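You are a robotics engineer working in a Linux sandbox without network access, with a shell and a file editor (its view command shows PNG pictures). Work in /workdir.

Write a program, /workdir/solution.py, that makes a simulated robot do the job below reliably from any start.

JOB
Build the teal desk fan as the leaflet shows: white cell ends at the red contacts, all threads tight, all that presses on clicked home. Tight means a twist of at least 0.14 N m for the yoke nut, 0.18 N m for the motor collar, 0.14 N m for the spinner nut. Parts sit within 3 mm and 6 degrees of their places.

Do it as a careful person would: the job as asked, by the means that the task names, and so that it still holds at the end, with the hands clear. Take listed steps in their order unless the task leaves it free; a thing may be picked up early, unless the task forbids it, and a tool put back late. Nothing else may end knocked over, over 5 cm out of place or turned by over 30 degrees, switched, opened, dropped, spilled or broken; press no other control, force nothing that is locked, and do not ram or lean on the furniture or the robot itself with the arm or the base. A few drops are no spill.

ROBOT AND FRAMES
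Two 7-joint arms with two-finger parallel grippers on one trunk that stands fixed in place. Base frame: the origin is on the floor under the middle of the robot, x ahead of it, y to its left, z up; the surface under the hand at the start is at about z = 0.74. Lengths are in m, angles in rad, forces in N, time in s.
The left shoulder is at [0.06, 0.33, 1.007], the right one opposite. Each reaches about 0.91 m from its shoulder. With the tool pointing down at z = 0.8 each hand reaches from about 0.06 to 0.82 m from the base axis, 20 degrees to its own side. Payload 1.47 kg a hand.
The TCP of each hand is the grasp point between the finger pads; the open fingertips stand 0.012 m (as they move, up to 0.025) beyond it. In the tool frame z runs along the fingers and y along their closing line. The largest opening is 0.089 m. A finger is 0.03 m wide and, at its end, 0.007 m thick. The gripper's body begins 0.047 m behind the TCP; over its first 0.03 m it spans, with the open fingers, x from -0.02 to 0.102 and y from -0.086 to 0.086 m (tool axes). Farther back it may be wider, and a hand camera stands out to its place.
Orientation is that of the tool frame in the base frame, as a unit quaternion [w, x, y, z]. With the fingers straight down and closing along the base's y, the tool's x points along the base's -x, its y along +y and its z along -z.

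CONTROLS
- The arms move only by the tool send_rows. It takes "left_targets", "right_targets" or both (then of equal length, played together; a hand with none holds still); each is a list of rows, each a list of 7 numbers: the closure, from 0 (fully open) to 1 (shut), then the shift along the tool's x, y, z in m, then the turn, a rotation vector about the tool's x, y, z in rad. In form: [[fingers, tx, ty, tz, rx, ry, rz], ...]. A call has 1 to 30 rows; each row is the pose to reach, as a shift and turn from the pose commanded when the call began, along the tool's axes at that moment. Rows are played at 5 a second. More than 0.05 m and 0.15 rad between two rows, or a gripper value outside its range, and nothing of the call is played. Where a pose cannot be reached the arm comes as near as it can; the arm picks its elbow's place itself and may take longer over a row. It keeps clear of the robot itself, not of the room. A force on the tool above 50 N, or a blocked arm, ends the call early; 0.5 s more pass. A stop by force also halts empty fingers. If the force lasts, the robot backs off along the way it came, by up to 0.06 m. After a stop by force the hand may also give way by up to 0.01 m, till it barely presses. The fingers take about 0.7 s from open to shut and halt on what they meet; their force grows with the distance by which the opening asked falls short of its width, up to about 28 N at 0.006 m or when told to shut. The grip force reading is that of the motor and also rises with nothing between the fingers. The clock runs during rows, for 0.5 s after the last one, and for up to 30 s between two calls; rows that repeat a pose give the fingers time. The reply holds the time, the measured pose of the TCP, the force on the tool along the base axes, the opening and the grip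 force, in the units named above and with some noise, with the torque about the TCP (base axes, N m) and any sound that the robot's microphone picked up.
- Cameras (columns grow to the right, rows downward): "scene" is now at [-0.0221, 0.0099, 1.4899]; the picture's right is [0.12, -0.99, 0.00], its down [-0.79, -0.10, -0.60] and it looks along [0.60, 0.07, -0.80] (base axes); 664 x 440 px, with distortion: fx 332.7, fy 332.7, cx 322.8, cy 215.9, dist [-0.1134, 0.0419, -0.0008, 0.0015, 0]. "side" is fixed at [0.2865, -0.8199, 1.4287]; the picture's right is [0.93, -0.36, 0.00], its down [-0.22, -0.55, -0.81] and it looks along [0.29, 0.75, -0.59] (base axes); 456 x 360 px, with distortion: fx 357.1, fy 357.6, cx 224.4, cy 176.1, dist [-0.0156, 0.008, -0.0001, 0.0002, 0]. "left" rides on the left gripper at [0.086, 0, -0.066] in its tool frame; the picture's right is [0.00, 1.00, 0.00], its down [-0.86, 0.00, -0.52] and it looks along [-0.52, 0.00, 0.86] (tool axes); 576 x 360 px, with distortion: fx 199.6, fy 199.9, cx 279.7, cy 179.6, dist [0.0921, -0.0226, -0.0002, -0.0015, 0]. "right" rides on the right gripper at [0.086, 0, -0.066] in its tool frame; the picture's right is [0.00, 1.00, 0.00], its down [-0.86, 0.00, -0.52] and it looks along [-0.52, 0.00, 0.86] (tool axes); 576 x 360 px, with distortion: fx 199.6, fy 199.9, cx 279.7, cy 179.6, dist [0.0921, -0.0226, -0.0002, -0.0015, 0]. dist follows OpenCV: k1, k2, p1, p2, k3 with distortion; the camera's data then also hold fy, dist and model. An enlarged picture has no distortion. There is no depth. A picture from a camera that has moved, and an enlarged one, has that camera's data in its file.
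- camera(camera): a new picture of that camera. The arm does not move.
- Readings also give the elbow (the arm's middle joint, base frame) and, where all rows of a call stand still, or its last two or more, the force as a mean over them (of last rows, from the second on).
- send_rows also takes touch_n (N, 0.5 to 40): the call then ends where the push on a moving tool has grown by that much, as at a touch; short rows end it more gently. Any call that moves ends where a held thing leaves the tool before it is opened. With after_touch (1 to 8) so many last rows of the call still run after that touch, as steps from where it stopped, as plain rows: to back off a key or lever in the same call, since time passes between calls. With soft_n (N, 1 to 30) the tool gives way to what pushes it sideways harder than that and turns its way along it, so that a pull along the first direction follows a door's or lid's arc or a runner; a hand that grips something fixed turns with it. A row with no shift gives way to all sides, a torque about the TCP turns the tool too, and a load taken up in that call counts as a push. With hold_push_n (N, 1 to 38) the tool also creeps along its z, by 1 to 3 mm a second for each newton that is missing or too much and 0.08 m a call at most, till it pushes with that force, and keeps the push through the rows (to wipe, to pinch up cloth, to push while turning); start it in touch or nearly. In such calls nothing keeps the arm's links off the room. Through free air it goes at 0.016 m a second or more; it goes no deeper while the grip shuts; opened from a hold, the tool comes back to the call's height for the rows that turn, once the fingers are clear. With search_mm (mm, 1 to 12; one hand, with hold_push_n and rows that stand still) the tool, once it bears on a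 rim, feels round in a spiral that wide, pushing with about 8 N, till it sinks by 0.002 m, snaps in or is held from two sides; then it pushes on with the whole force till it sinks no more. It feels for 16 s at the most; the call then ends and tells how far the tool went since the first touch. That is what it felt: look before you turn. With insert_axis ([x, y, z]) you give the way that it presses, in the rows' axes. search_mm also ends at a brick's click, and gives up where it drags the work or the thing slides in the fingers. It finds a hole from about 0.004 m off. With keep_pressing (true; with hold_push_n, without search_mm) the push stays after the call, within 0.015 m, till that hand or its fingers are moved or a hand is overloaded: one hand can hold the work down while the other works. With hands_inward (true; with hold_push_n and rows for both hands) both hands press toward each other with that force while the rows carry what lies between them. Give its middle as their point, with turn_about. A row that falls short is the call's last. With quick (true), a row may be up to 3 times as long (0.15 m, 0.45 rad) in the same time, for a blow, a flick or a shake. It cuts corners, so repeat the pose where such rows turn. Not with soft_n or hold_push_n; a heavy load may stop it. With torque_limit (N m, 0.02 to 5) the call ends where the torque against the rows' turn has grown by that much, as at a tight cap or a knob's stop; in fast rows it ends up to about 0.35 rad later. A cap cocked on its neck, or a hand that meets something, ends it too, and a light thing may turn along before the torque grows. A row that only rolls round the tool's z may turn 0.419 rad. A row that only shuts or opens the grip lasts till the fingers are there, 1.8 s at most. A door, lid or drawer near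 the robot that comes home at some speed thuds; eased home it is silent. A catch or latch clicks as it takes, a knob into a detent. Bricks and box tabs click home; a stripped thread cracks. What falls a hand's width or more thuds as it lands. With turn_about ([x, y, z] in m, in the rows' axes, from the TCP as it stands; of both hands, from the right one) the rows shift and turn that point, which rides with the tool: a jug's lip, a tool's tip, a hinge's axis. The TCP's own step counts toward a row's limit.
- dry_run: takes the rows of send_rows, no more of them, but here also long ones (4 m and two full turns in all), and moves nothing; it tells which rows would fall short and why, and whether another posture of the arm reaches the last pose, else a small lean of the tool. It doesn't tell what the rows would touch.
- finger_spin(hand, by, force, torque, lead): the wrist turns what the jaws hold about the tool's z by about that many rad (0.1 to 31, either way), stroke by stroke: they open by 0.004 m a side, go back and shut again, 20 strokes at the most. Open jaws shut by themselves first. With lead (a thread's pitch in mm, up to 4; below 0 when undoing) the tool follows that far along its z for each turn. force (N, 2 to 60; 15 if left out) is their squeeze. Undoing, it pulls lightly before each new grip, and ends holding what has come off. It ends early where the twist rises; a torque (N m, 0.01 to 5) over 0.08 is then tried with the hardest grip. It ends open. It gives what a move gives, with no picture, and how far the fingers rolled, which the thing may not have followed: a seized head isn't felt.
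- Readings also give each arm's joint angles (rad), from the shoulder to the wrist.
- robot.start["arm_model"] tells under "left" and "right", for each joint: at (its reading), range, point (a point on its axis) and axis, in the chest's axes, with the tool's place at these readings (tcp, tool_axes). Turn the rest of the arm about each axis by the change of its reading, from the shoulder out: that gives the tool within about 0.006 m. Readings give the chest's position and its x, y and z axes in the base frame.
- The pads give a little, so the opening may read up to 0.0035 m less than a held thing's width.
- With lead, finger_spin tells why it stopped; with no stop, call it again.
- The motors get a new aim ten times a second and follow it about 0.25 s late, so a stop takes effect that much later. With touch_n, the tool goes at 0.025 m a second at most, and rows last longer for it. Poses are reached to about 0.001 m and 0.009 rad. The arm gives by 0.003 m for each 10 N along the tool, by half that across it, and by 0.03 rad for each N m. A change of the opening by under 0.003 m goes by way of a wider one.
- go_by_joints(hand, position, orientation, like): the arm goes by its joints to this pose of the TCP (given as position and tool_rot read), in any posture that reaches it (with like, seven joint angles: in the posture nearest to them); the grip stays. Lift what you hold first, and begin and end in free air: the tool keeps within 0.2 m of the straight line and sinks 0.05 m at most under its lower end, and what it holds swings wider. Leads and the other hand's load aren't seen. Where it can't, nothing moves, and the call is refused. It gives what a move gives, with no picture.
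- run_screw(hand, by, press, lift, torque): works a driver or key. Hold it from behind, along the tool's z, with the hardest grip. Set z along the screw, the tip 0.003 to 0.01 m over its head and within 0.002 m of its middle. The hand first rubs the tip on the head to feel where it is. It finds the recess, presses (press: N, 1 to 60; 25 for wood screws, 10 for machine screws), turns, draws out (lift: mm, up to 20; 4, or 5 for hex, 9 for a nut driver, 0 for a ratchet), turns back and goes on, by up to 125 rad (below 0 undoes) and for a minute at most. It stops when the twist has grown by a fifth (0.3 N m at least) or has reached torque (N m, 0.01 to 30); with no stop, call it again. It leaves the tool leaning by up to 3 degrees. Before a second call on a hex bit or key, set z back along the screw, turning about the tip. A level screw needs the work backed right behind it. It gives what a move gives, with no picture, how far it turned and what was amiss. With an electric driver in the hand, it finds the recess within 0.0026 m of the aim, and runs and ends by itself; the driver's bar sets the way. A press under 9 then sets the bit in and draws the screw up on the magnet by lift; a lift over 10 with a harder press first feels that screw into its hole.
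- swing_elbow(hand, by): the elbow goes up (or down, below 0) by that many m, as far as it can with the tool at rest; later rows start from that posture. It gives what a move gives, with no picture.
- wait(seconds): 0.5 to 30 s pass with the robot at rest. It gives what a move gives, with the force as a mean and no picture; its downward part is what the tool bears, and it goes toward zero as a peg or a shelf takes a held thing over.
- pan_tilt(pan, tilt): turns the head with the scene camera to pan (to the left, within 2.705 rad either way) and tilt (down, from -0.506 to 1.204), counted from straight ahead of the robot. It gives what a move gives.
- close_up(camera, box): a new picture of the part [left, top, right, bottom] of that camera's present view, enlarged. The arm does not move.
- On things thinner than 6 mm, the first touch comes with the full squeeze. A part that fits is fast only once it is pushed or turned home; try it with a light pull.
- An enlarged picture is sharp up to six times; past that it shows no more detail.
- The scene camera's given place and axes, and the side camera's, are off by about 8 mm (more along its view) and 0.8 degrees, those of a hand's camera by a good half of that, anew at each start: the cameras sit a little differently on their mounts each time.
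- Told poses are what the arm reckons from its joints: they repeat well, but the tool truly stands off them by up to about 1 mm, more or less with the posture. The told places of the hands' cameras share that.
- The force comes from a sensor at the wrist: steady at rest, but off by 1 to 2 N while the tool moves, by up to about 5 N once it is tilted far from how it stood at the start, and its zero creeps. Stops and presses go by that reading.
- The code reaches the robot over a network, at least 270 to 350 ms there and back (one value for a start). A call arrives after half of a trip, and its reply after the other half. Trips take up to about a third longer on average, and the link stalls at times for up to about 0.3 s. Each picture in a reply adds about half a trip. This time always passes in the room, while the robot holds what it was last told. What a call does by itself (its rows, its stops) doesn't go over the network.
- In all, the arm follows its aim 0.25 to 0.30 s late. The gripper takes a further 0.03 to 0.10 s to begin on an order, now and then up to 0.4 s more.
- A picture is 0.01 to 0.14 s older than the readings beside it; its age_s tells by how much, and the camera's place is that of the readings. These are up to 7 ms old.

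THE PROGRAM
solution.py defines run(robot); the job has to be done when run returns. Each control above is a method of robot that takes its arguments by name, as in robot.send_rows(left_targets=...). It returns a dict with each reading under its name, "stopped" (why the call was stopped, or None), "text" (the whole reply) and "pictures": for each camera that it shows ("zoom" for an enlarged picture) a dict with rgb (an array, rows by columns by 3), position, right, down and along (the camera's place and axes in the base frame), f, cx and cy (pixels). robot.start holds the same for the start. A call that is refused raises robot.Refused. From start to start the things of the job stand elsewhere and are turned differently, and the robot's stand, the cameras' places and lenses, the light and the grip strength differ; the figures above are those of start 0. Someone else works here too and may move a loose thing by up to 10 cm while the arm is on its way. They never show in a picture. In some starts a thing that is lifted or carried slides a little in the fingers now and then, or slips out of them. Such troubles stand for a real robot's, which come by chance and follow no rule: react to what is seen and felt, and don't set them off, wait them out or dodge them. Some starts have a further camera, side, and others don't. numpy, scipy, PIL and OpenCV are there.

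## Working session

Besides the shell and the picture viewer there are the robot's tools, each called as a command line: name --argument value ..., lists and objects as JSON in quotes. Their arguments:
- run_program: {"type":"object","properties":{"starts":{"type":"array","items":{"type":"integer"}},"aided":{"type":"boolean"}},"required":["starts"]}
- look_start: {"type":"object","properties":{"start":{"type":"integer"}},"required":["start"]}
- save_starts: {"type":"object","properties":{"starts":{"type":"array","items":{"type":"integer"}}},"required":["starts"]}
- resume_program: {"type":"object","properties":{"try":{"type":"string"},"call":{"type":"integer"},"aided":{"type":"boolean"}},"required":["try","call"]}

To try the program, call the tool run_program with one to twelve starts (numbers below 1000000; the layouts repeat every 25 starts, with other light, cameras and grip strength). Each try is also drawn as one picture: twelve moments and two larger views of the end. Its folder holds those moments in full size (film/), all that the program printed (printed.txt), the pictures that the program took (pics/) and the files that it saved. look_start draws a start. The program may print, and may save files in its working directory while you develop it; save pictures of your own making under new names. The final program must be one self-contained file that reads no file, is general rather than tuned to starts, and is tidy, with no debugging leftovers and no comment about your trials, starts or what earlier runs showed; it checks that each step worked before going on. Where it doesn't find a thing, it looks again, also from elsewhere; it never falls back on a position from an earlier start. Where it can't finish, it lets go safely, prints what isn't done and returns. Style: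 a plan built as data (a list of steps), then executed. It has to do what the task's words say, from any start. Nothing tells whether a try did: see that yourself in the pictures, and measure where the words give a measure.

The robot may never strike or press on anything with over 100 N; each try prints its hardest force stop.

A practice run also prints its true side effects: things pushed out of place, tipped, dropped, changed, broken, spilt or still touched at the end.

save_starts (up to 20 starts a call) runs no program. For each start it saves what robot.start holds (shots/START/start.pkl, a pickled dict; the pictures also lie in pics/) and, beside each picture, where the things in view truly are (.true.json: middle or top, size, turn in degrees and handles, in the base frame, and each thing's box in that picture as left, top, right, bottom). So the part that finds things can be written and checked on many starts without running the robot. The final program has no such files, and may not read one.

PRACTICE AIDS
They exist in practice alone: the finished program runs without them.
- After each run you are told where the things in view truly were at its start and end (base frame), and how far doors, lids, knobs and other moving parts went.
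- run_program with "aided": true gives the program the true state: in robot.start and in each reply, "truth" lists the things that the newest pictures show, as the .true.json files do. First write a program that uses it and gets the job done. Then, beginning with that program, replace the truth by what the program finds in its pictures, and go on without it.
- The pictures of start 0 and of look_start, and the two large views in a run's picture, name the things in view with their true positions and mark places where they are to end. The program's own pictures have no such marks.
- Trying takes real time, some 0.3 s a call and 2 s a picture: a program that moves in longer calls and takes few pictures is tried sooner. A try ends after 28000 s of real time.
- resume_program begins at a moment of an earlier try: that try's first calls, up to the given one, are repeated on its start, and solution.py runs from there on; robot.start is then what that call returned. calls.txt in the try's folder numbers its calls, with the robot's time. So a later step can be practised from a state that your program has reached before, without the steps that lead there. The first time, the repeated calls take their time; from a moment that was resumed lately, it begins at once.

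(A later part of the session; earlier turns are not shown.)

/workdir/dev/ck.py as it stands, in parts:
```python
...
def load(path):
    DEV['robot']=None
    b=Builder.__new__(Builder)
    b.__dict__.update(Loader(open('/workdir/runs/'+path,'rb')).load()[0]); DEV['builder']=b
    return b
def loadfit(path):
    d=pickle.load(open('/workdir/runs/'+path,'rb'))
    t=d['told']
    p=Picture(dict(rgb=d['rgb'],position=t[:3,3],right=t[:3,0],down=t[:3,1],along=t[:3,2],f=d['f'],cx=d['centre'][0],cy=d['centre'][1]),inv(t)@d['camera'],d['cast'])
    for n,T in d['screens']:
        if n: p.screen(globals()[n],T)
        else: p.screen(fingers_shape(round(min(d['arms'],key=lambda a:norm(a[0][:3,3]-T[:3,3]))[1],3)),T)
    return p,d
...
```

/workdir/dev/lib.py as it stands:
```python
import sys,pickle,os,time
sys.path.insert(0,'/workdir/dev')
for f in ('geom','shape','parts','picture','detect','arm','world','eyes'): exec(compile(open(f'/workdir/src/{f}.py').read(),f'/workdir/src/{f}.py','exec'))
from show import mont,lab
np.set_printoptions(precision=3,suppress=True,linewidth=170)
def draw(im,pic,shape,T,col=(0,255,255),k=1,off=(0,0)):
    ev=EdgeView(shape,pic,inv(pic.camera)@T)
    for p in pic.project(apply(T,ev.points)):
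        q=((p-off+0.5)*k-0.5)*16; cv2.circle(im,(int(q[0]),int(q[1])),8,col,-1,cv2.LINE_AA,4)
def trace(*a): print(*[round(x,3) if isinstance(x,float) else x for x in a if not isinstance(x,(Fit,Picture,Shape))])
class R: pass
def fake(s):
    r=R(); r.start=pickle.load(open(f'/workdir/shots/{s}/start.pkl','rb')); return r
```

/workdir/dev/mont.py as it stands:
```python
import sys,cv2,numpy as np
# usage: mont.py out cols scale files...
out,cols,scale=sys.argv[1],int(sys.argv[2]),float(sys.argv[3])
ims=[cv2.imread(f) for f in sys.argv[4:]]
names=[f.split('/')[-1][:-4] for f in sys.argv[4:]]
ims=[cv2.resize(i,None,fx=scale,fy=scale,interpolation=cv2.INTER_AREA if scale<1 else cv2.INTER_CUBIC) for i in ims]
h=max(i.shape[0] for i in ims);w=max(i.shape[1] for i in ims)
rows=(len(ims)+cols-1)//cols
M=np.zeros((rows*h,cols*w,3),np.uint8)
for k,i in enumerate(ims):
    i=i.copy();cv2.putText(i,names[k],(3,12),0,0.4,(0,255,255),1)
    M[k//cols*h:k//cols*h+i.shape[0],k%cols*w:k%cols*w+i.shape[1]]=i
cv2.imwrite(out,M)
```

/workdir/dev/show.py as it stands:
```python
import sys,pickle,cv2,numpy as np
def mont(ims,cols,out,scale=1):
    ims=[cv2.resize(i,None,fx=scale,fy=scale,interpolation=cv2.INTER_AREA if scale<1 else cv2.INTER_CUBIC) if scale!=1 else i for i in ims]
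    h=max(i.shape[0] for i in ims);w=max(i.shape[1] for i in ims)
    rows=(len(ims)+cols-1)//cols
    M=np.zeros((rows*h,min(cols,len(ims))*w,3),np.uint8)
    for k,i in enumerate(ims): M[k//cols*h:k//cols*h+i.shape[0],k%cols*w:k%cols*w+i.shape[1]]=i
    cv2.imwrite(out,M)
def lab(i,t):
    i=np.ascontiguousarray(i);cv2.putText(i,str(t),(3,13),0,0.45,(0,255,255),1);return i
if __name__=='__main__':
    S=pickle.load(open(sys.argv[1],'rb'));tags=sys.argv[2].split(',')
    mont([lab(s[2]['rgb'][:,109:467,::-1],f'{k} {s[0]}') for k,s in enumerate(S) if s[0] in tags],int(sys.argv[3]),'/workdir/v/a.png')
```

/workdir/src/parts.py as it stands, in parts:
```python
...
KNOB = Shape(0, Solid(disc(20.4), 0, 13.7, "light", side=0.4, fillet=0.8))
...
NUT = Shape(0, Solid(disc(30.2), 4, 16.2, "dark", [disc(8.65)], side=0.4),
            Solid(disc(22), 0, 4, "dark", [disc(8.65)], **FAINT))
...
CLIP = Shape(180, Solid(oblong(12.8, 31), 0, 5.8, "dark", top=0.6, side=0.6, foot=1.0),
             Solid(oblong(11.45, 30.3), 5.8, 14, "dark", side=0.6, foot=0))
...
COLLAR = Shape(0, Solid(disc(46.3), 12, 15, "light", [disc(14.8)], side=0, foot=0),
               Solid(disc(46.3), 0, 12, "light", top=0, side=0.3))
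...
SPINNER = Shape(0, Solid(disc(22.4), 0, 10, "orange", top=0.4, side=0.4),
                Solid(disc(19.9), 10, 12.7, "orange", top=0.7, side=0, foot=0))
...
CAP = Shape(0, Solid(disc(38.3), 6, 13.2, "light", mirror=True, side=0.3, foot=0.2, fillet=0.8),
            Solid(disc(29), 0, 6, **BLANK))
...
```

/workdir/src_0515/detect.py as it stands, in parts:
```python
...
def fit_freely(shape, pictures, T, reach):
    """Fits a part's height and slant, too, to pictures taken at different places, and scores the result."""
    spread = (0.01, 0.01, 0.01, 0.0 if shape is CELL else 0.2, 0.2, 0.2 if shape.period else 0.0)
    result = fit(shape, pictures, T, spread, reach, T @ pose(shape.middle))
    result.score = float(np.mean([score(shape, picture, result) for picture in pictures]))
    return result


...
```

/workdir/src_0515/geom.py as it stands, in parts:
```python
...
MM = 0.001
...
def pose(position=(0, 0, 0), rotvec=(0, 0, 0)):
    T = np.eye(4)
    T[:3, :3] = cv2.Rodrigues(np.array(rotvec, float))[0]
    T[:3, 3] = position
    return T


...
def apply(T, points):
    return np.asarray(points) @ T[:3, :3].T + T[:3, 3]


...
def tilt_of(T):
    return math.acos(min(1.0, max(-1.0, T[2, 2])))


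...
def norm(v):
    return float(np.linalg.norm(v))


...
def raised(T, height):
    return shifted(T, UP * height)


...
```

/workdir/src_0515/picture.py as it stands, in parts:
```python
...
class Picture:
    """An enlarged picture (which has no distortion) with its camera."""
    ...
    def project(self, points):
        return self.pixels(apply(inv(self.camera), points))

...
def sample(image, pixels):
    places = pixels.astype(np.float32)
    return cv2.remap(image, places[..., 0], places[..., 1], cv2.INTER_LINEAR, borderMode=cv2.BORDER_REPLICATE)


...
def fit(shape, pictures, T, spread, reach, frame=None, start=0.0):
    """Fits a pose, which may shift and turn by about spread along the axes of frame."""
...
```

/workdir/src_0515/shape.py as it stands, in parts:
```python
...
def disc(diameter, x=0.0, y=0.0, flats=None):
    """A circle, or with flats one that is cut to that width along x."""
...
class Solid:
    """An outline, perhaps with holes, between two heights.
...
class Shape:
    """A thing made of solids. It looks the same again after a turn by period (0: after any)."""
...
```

View /workdir/v/a.png

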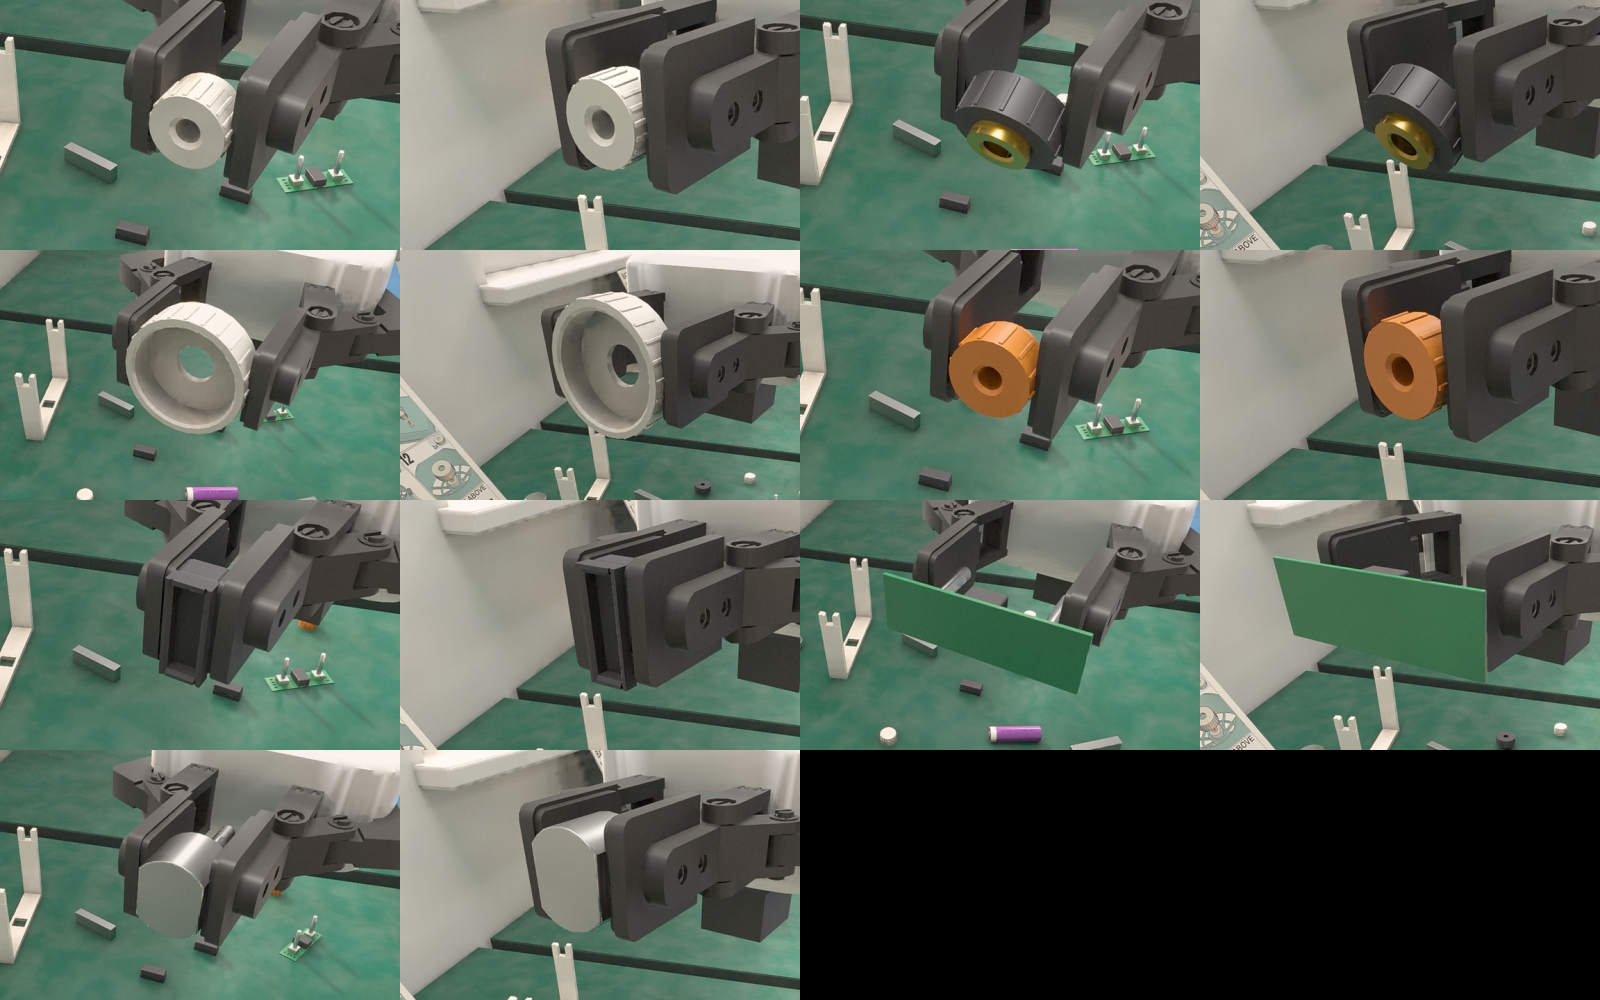

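```bash
cd /workdir/dev; cat > t.py <<'EOF'
from ck import *
def mk(d):
    t=d['told']
    return Picture(dict(rgb=d['rgb'],position=t[:3,3],right=t[:3,0],down=t[:3,1],along=t[:3,2],f=d['f'],cx=d['centre'][0],cy=d['centre'][1]),inv(t)@d['camera'],d['cast'])
ims=[]
for n,sh in (('knob1',KNOB),('nut',NUT),('collar',COLLAR),('spinner',SPINNER),('clip1',CLIP)):
    pics,T=pickle.load(open(f'/workdir/runs/028_start62/u_{n}.pkl','rb'))
    P=[mk(d) for d in pics]
    if n=='nut': sh=Shape(0,Solid(disc(30.2),4,16.2,"dark",foot=1),Solid(disc(16),0,4,"dark",foot=1))
    best=None
    for pitch in (-0.6,-0.3,0,0.3,0.6):
      for roll in (-0.5,0,0.5):
        r=fit_freely(sh,P,T@pose(sh.middle)@pose(rotvec=(roll,pitch,0))@pose(-sh.middle),3*MM); r=fit_freely(sh,P,r.pose,1.5*MM)
        if best is None or r.agreement>best.agreement: best=r
    T=best.pose
    print(n,best.agreement)
    p=P[0]
    g=np.mgrid[-25:25:0.1,-25:25:0.1].transpose(1,2,0)*MM
    pts=apply(T,np.concatenate([g,np.zeros(g.shape[:2]+(1,))],2))
    im=sample(p.rgb,p.project(pts))
    if n!='clip1':
        r=np.linalg.norm(g,axis=2)/MM; gm=np.linalg.norm(np.stack(np.gradient(cv2.GaussianBlur(im,(0,0),1),axis=(0,1))),axis=(0,3))
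        prof=np.array([np.median(gm[abs(r-x)<0.1]) for x in np.arange(1,24.5,0.1)])
        print([(round(2*(1+0.1*i),1),round(float(prof[i]),1)) for i in range(1,len(prof)-1) if prof[i]>=prof[i-1] and prof[i]>prof[i+1] and prof[i]>1])
    im=(255*(im[...,::-1]/255)**0.6).astype(np.uint8).copy()
    for k in range(0,500,50): cv2.line(im,(k,245),(k,255),(0,0,255)); cv2.line(im,(245,k),(255,k),(0,0,255))
    ims.append(im)
ims.append(ims[0]*0)
cv2.imwrite('/workdir/v/a.png',np.vstack([np.hstack(ims[:3]),np.hstack(ims[3:])]))
EOF
python t.py
```

```text
knob1 0.7068673505675834
[(2.4, 2.0), (3.8, 2.4), (4.4, 2.4), (6.4, 2.8), (8.8, 11.5), (20.0, 13.4), (25.0, 1.1), (45.4, 1.0)]
nut 0.5122380195444324
[(3.8, 1.2), (4.8, 1.6), (6.0, 1.3), (6.8, 1.4), (10.6, 7.0), (18.0, 4.0), (21.2, 1.0)]
collar 0.7272476538237214
[(8.0, 1.0), (8.6, 1.0), (17.6, 1.1), (25.0, 1.2), (26.6, 1.2), (28.0, 1.0), (29.0, 1.0), (30.2, 1.1), (32.0, 1.2), (32.8, 1.2), (33.8, 1.1), (35.4, 1.2), (38.0, 2.8), (41.4, 10.3), (46.2, 22.6)]
spinner 0.6917206694582995
[(2.4, 1.1), (3.0, 1.3), (3.8, 1.4), (5.6, 3.2), (7.2, 2.1), (8.8, 9.8), (22.2, 16.9), (24.4, 1.7), (27.0, 1.3)]
clip1 0.6074035968231644
```

View /workdir/v/a.png

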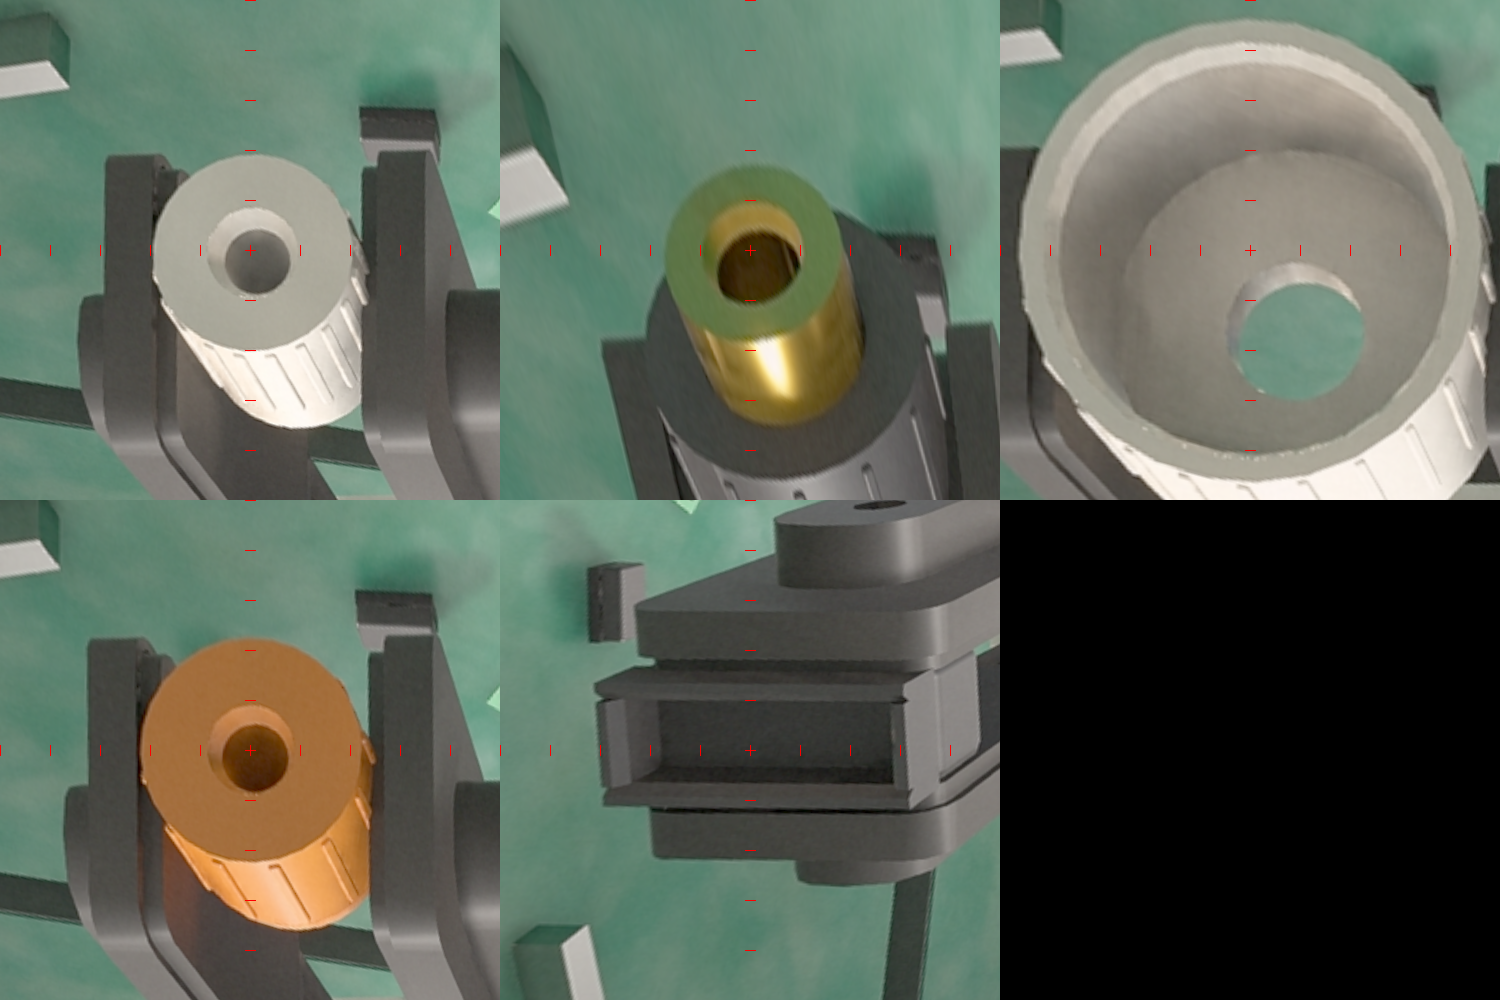

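```bash
cd /workdir/dev; cat > t.py <<'EOF'
from ck import *
p,d=loadfit('025_start72/fits/165.pkl')
T=d['pose']@pose(CAP.middle)@pose(rotvec=(math.pi,0,0))@pose(-CAP.middle)
best=None
for dz in (-3,0,3):
  r=fit(CAP,[p],raised(T,dz*MM),(0.004,0.004,0.004,0.05,0.05,0),3*MM); r=fit(CAP,[p],r.pose,(0.004,0.004,0.004,0.05,0.05,0),1*MM)
  if best is None or r.agreement>best.agreement: best=r
print(best.agreement,tilt_of(best.pose))
T=best.pose
g=np.mgrid[-25:25:0.1,-25:25:0.1].transpose(1,2,0)*MM
im=sample(p.rgb,p.project(apply(T,np.concatenate([g,np.zeros(g.shape[:2]+(1,))],2))))
im=(255*(im[...,::-1]/255)**0.6).astype(np.uint8).copy()
for r in (130,145,160): cv2.circle(im,(250,250),r,(0,0,255))
a=cv2.resize(p.rgb[...,::-1].astype(np.uint8),None,fx=1.4,fy=1.4)[:500]
cv2.imwrite('/workdir/v/a.png',np.hstack([im,np.pad(a,((0,500-len(a)),(0,0),(0,0)))]))
EOF
python t.py
```

```text
0.7928228419422643 0.03642731792599595
```

View /workdir/v/a.png

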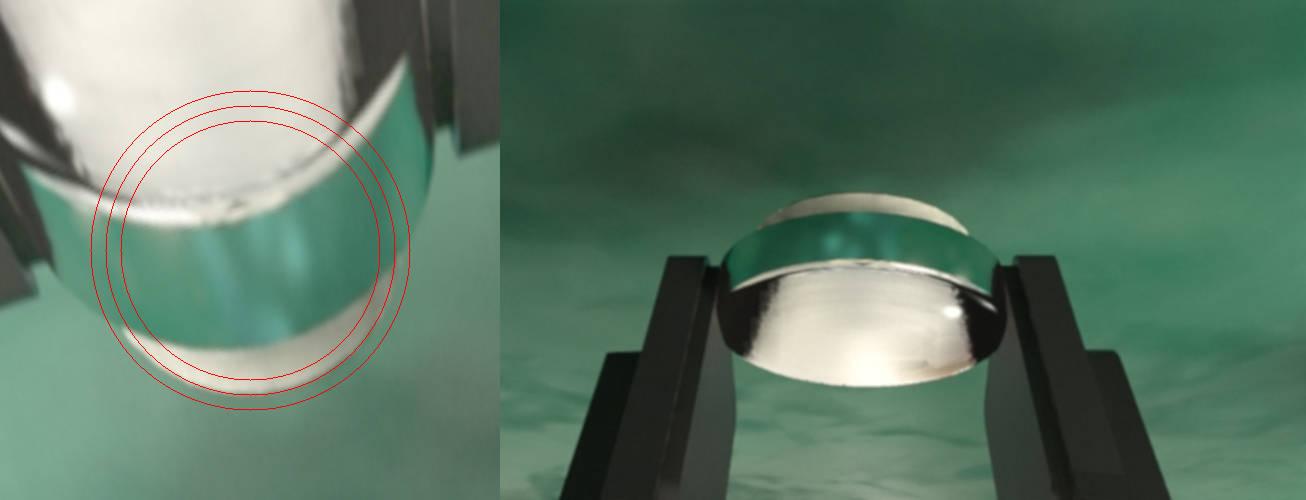

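```bash
cd /workdir/runs; for d in */; do n=$(ls $d/fits/*_views.pkl 2>/dev/null | wc -l); [ $n -gt 0 ] && echo -n "$d:$n "; done; echo; grep -h "on things" 0*/log.txt | awk '$6>0.6' | cut -c1-100 | head -5; grep -H "on things" 0*/log.txt | awk '$6>0.6 {print $1,$5,$6,$NF}' | sed 's/.log.txt:/ /' | head -60; cat ../dev/d4.py | head -40
```

```text
021_start28/:3 021_start33/:7 021_start37/:42 021_start43/:2 025_start51/:3 025_start53/:117 025_start54/:18 025_start56/:3 025_start59/:2 025_start60/:9 025_start72/:2 028_start62/:44 
[64 136s] on things weight1 0.94 0.87 0.77 [ 0.7  -0.41  0.75] 0.26 #24
[64 136s] on things weight1 0.94 0.88 0.86 [ 0.7  -0.39  0.73] 1.72 #25
[218 347s] on things knob2 0.79 0.47 0.96 [ 0.83 -0.38  0.76] 1.60 #64
[287 451s] on things knob2 0.76 0.56 0.75 [ 0.59 -0.38  0.75] 2.15 #80
[324 511s] on things knob2 0.87 0.76 1.00 [ 0.76 -0.39  0.76] 1.41 #93
025_start51 [64 weight1 0.94 #24
025_start51 [64 weight1 0.94 #25
025_start54 [218 knob2 0.79 #64
025_start54 [287 knob2 0.76 #80
025_start54 [324 knob2 0.87 #93
025_start54 [371 knob2 0.84 #111
025_start54 [400 knob2 0.82 #122
025_start54 [440 knob2 0.82 #135
025_start54 [469 knob2 0.75 #144
025_start54 [502 knob2 0.82 #152
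025_start54 [543 knob2 0.79 #165
025_start56 [536 motor 0.76 #124
025_start59 [198 shell 0.80 #52
025_start59 [312 yoke 0.81 #83
025_start60 [200 board 0.74 #61
025_start60 [225 board 0.69 #73
025_start60 [243 board 0.74 #83
025_start60 [261 board 0.61 #93
025_start60 [266 board 0.81 #98
import sys; A=sys.argv[1:]; sys.argv=['x']
exec(open('/workdir/dev/sim2.py').read().replace("if __name__=='__main__':\n    for seed in (","if 0:\n    for seed in ("))
import collections
b,step,info=scenario(int(A[0]),A[1]); print(info)
p=next(p for p in b.world.parts.values() if p.pose is None); p.pose=tw(p).pose.copy(); p.doubt=2*MM; b.world.leaflet.doubt=3*MM
print('yaw',math.degrees(yaw_of(p.pose)),p.pose[:3,2],{k.name:round(v*1000) for k,v in b.world.gaps(p.pose,np.array([[p.shape.corners.min(0),p.shape.corners.max(0)]]),[p]).items()})
R=[]
for g in b.reachable([p],functools.partial(fetching_grasps,awkward=True)):
    room=b.world.room(g.arm,g.tool,g.width+g.slack+4.4*MM,[p]); k=min(room,key=lambda k:room[k]+(k is None)*2*MM)
    R.append((room[k],getattr(k,'name',None),g))
R.sort(key=lambda r:-r[0])
for r,n,g in R[:10]: print(round(r*1000,1),n,g.arm.side,'lean',round(math.degrees(lean_of(g.tool))),'head',round(math.degrees(heading_of(g.tool))),round(g.width*1000),round(g.slack*1000),[getattr(x,'name',x) for x in b.hindrances(g)])
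```

```bash
cd /workdir/runs/028_start62; grep -E "seen|CHECK|calib" log.txt | cut -c1-100 | tr '\n' ';'; echo; grep -E "VIEWS|cand|on mat|on th" log.txt | head -12 | cut -c1-120; grep -E "seen|calib" ../025_start62/log.txt | cut -c1-100 | tr '\n' ';'; grep -E "VIEWS" ../021_start37/log.txt | head -3;  grep -E "VIEWS" log.txt | tail -2
```

```text
[0 0s] CHECKPOINT 0 call 0 real 0 ;[10 9s] seen base 0.81 ;[10 9s] seen shell 0.79 ;[10 9s] seen drum 0.68 ;[10 9s] seen grille 0.75 ;[10 9s] seen yoke 0.86 ;[10 9s] seen impeller 0.98 ;[10 9s] seen cell1 0.90 ;[10 9s] seen cell2 0.84 ;[10 9s] seen rack 0.92 ;[10 9s] seen weight1 0.99 ;[10 9s] seen weight2 0.99 ;[10 9s] seen knob1 0.95 ;[10 9s] seen spinner 0.94 ;[10 9s] seen board 0.93 ;[10 9s] seen knob2 0.92 ;[10 9s] seen collar 0.91 ;[10 9s] seen motor 0.90 ;[10 9s] seen nut 0.90 ;[10 9s] seen clip1 0.87 ;[10 9s] seen clip2 0.84 ;[10 9s] CHECKPOINT 1 call 10 real 39 ;[24 48s] calibrate right 0.79 [ 3.41 -3.02 -4.92 -4.25 -2.74 -2.58] ;[34 70s] calibrate left 0.72 [-2.71 -4.34  3.43 -3.39 -4.99 -3.63] ;[63 124s] CHECKPOINT 2 call 63 real 187 ;[279 548s] CHECKPOINT 99 call 279 real 728 ;
[16 9s] candidate cap 0.55 [ 0.83 -0.4   0.75] 0.00 
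[16 9s] VIEWS cap [ 0.83 -0.4   0.74] 0.05 #1
[16 9s] candidate cap 0.55 [ 0.81 -0.38  0.76] 1.57 
[16 9s] candidate cap 0.53 [ 0.97 -0.63  0.76] 1.57 
[16 9s] VIEWS cap [ 0.97 -0.63  0.74] 0.05 #2
[16 9s] VIEWS cap [ 0.74 -0.43  0.74] 0.12 #3
[16 9s] VIEWS cap [ 0.59 -0.06  0.74] 0.12 #4
[16 9s] VIEWS cap [0.73 0.12 0.74] 0.12 #5
[16 9s] VIEWS cap [0.48 0.11 0.74] 0.12 #6
[16 9s] VIEWS cap [0.8  0.35 0.74] 0.12 #7
[16 9s] VIEWS cap [ 0.8  -0.42  0.74] 0.12 #8
[16 9s] VIEWS cap [ 0.63 -0.42  0.74] 0.12 #9
[10 9s] seen base 0.80 ;[10 9s] seen shell 0.79 ;[10 9s] seen drum 0.67 ;[10 9s] seen grille 0.76 ;[10 9s] seen yoke 0.86 ;[10 9s] seen impeller 0.98 ;[10 9s] seen cell1 0.90 ;[10 9s] seen cell2 0.83 ;[10 9s] seen rack 0.93 ;[10 9s] seen weight1 0.99 ;[10 9s] seen weight2 0.99 ;[10 9s] seen knob1 0.95 ;[10 9s] seen spinner 0.94 ;[10 9s] seen board 0.92 ;[10 9s] seen knob2 0.92 ;[10 9s] seen collar 0.91 ;[10 9s] seen motor 0.91 ;[10 9s] seen nut 0.90 ;[10 9s] seen clip1 0.85 ;[10 9s] seen clip2 0.82 ;[10 9s] seen cap 0.56 ;[18 52s] calibrate right 0.79 [ 3.56 -3.01 -4.94 -4.07 -2.91 -3.37] ;[28 75s] calibrate left 0.75 [-3.22 -4.33  3.27 -3.72 -3.38 -1.63] ;[16 9s] VIEWS cap [ 0.84 -0.4   0.74] 0.05 #1
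[16 9s] VIEWS cap [ 0.97 -0.63  0.74] 0.05 #2
[16 9s] VIEWS cap [ 0.75 -0.43  0.74] 0.12 #3
[74 135s] VIEWS cap [0.97 0.17 0.74] 0.05 #71
[79 144s] VIEWS cap [ 0.76 -0.43  0.74] 0.12 #72
```

```bash
cd /workdir/runs; grep VIEWS 025_start54/log.txt | cut -c1-80 | tr '\n' ';'; python ../dev/mont.py /workdir/v/a.png 4 0.55 025_start54/fits/{060,079,089,128,129,130,158,159,160,161}_views*0.jpg 025_start60/fits/{079,094}_views*0.jpg; cat ../dev/tdet.py | head -30
```

```text
[210 339s] VIEWS knob2 [ 0.84 -0.25  0.74] 0.04 #54;[214 343s] VIEWS knob2 [ 0.82 -0.52  0.74] 0.04 #59;[218 347s] VIEWS knob2 [ 0.82 -0.42  0.74] 0.04 #60;[287 451s] VIEWS knob2 [ 0.56 -0.36  0.74] 0.04 #79;[319 505s] VIEWS knob2 [ 0.82 -0.42  0.74] 0.04 #88;[324 511s] VIEWS knob2 [ 0.71 -0.39  0.74] 0.04 #89;[371 602s] VIEWS knob2 [ 0.64 -0.35  0.74] 0.04 #107;[400 658s] VIEWS knob2 [ 0.67 -0.4   0.74] 0.04 #118;[428 715s] VIEWS knob2 [ 0.82 -0.42  0.74] 0.04 #128;[432 719s] VIEWS knob2 [ 0.82 -0.52  0.74] 0.04 #129;[436 724s] VIEWS knob2 [ 0.67 -0.44  0.74] 0.12 #130;[440 729s] VIEWS knob2 [ 0.36 -0.49  0.74] 0.12 #131;[469 790s] VIEWS knob2 [ 0.69 -0.33  0.74] 0.04 #143;[502 858s] VIEWS knob2 [ 0.67 -0.41  0.74] 0.04 #151;[531 910s] VIEWS knob2 [ 0.82 -0.42  0.74] 0.04 #158;[535 914s] VIEWS knob2 [ 0.82 -0.52  0.74] 0.04 #159;[539 920s] VIEWS knob2 [ 0.67 -0.44  0.74] 0.12 #160;[543 925s] VIEWS knob2 [ 0.36 -0.49  0.74] 0.12 #161;from lib import *
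BIG=[('base',BASE,'desk fan base'),('shell',SHELL,'base shell'),('drum',DRUM,'fan drum'),('grille',GRILLE,None),('yoke',YOKE,'fan yoke'),('impeller',IMPELLER,'desk fan impeller'),('cell',CELL,'fan cell'),('cell',CELL,'fan cell'),('rack',RACK,None)]
SMALL=[('board',BOARD,'dial board'),('collar',COLLAR,None),('motor',MOTOR,'fan motor'),('spinner',SPINNER,None),('nut',NUT,'yoke nut'),('knob',KNOB,'control knob'),('knob',KNOB,'control knob'),('cap',CAP,None),('weight',WEIGHT,'steel weight'),('weight',WEIGHT,'steel weight'),('clip',CLIP,'pivot clip'),('clip',CLIP,'pivot clip')]
run=sys.argv[1]
for s in map(int,sys.argv[2:]):
    V=pickle.load(open(f'../runs/{run}_start{s}/V.pkl','rb')); t=time.time()
    cast=colour_cast(V['full']['rgb'])
    w=Picture(V['wide'],cast=cast)
    T=search(LEAFLET,w,grid((0.85,0,TABLE_Z),0.25,0.01),yaws=[-0.04,0,0.04],keep=1)[0]
    lf=fit(LEAFLET,[w],T,on_level(LEAFLET),0.02); w.screen(LEAFLET,lf.pose)
    T=search(BENCH,w,grid(apply(lf.pose,[-0.21,0,0]),0.1,0.01),yaws=[-0.02,0,0.02],keep=1)[0]
    bf=fit(BENCH,[w],T,on_level(BENCH),0.02)
    pic=Picture(mosaic(V['zooms']),cast=cast); im=pic.rgb[...,::-1].astype(np.uint8).copy()
    draw(im,pic,LEAFLET,lf.pose);draw(im,pic,BENCH,bf.pose); pic.screen(LEAFLET,lf.pose)
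    out=f'start {s} cast {cast:.2f} leaf {lf.agreement:.2f} {(inv(bf.pose)@lf.pose)[:2,3]} bench {bf.agreement:.2f} {bf.pose[:2,3]} {math.degrees(yaw_of(bf.pose)):.1f}\n   '
    def places(shape):
        step=1.5*coarseness(shape); xy=np.mgrid[-0.39:0.36:step,-0.57:0.57:step].reshape(2,-1).T
        return apply(bf.pose,np.c_[xy,np.zeros(len(xy))])
    errs=[]
    def take(name,shape,tn,f):
        global out
        draw(im,pic,shape,f.pose); cv2.putText(im,f'{name} {f.score:.2f}',tuple(int(x) for x in pic.project(f.pose[:3,3])+(8,18)),0,0.4,(255,0,255),1)
        pic.screen(shape,f.pose); e=''
        tr=[x for x in V['truth'] if x['name']==tn]
        if tr:
            x=min(tr,key=lambda x:norm(x['centre'][:2]-f.pose[:2,3])); d=(f.pose[:2,3]-x['centre'][:2])*1000; a=math.degrees(wrap(yaw_of(f.pose)-math.radians(x['yaw']),shape.period or 1e-9))
            if (norm(d-np.median(errs,0))>12 if errs else 0) or (abs(a)>6 and name!='impeller'): e=f' ERR{d.round()},{a:.0f}'
            errs.append(d)
        out+=f'{name} {f.score:.2f}{e} '
    for name,shape,tn in BIG:
```

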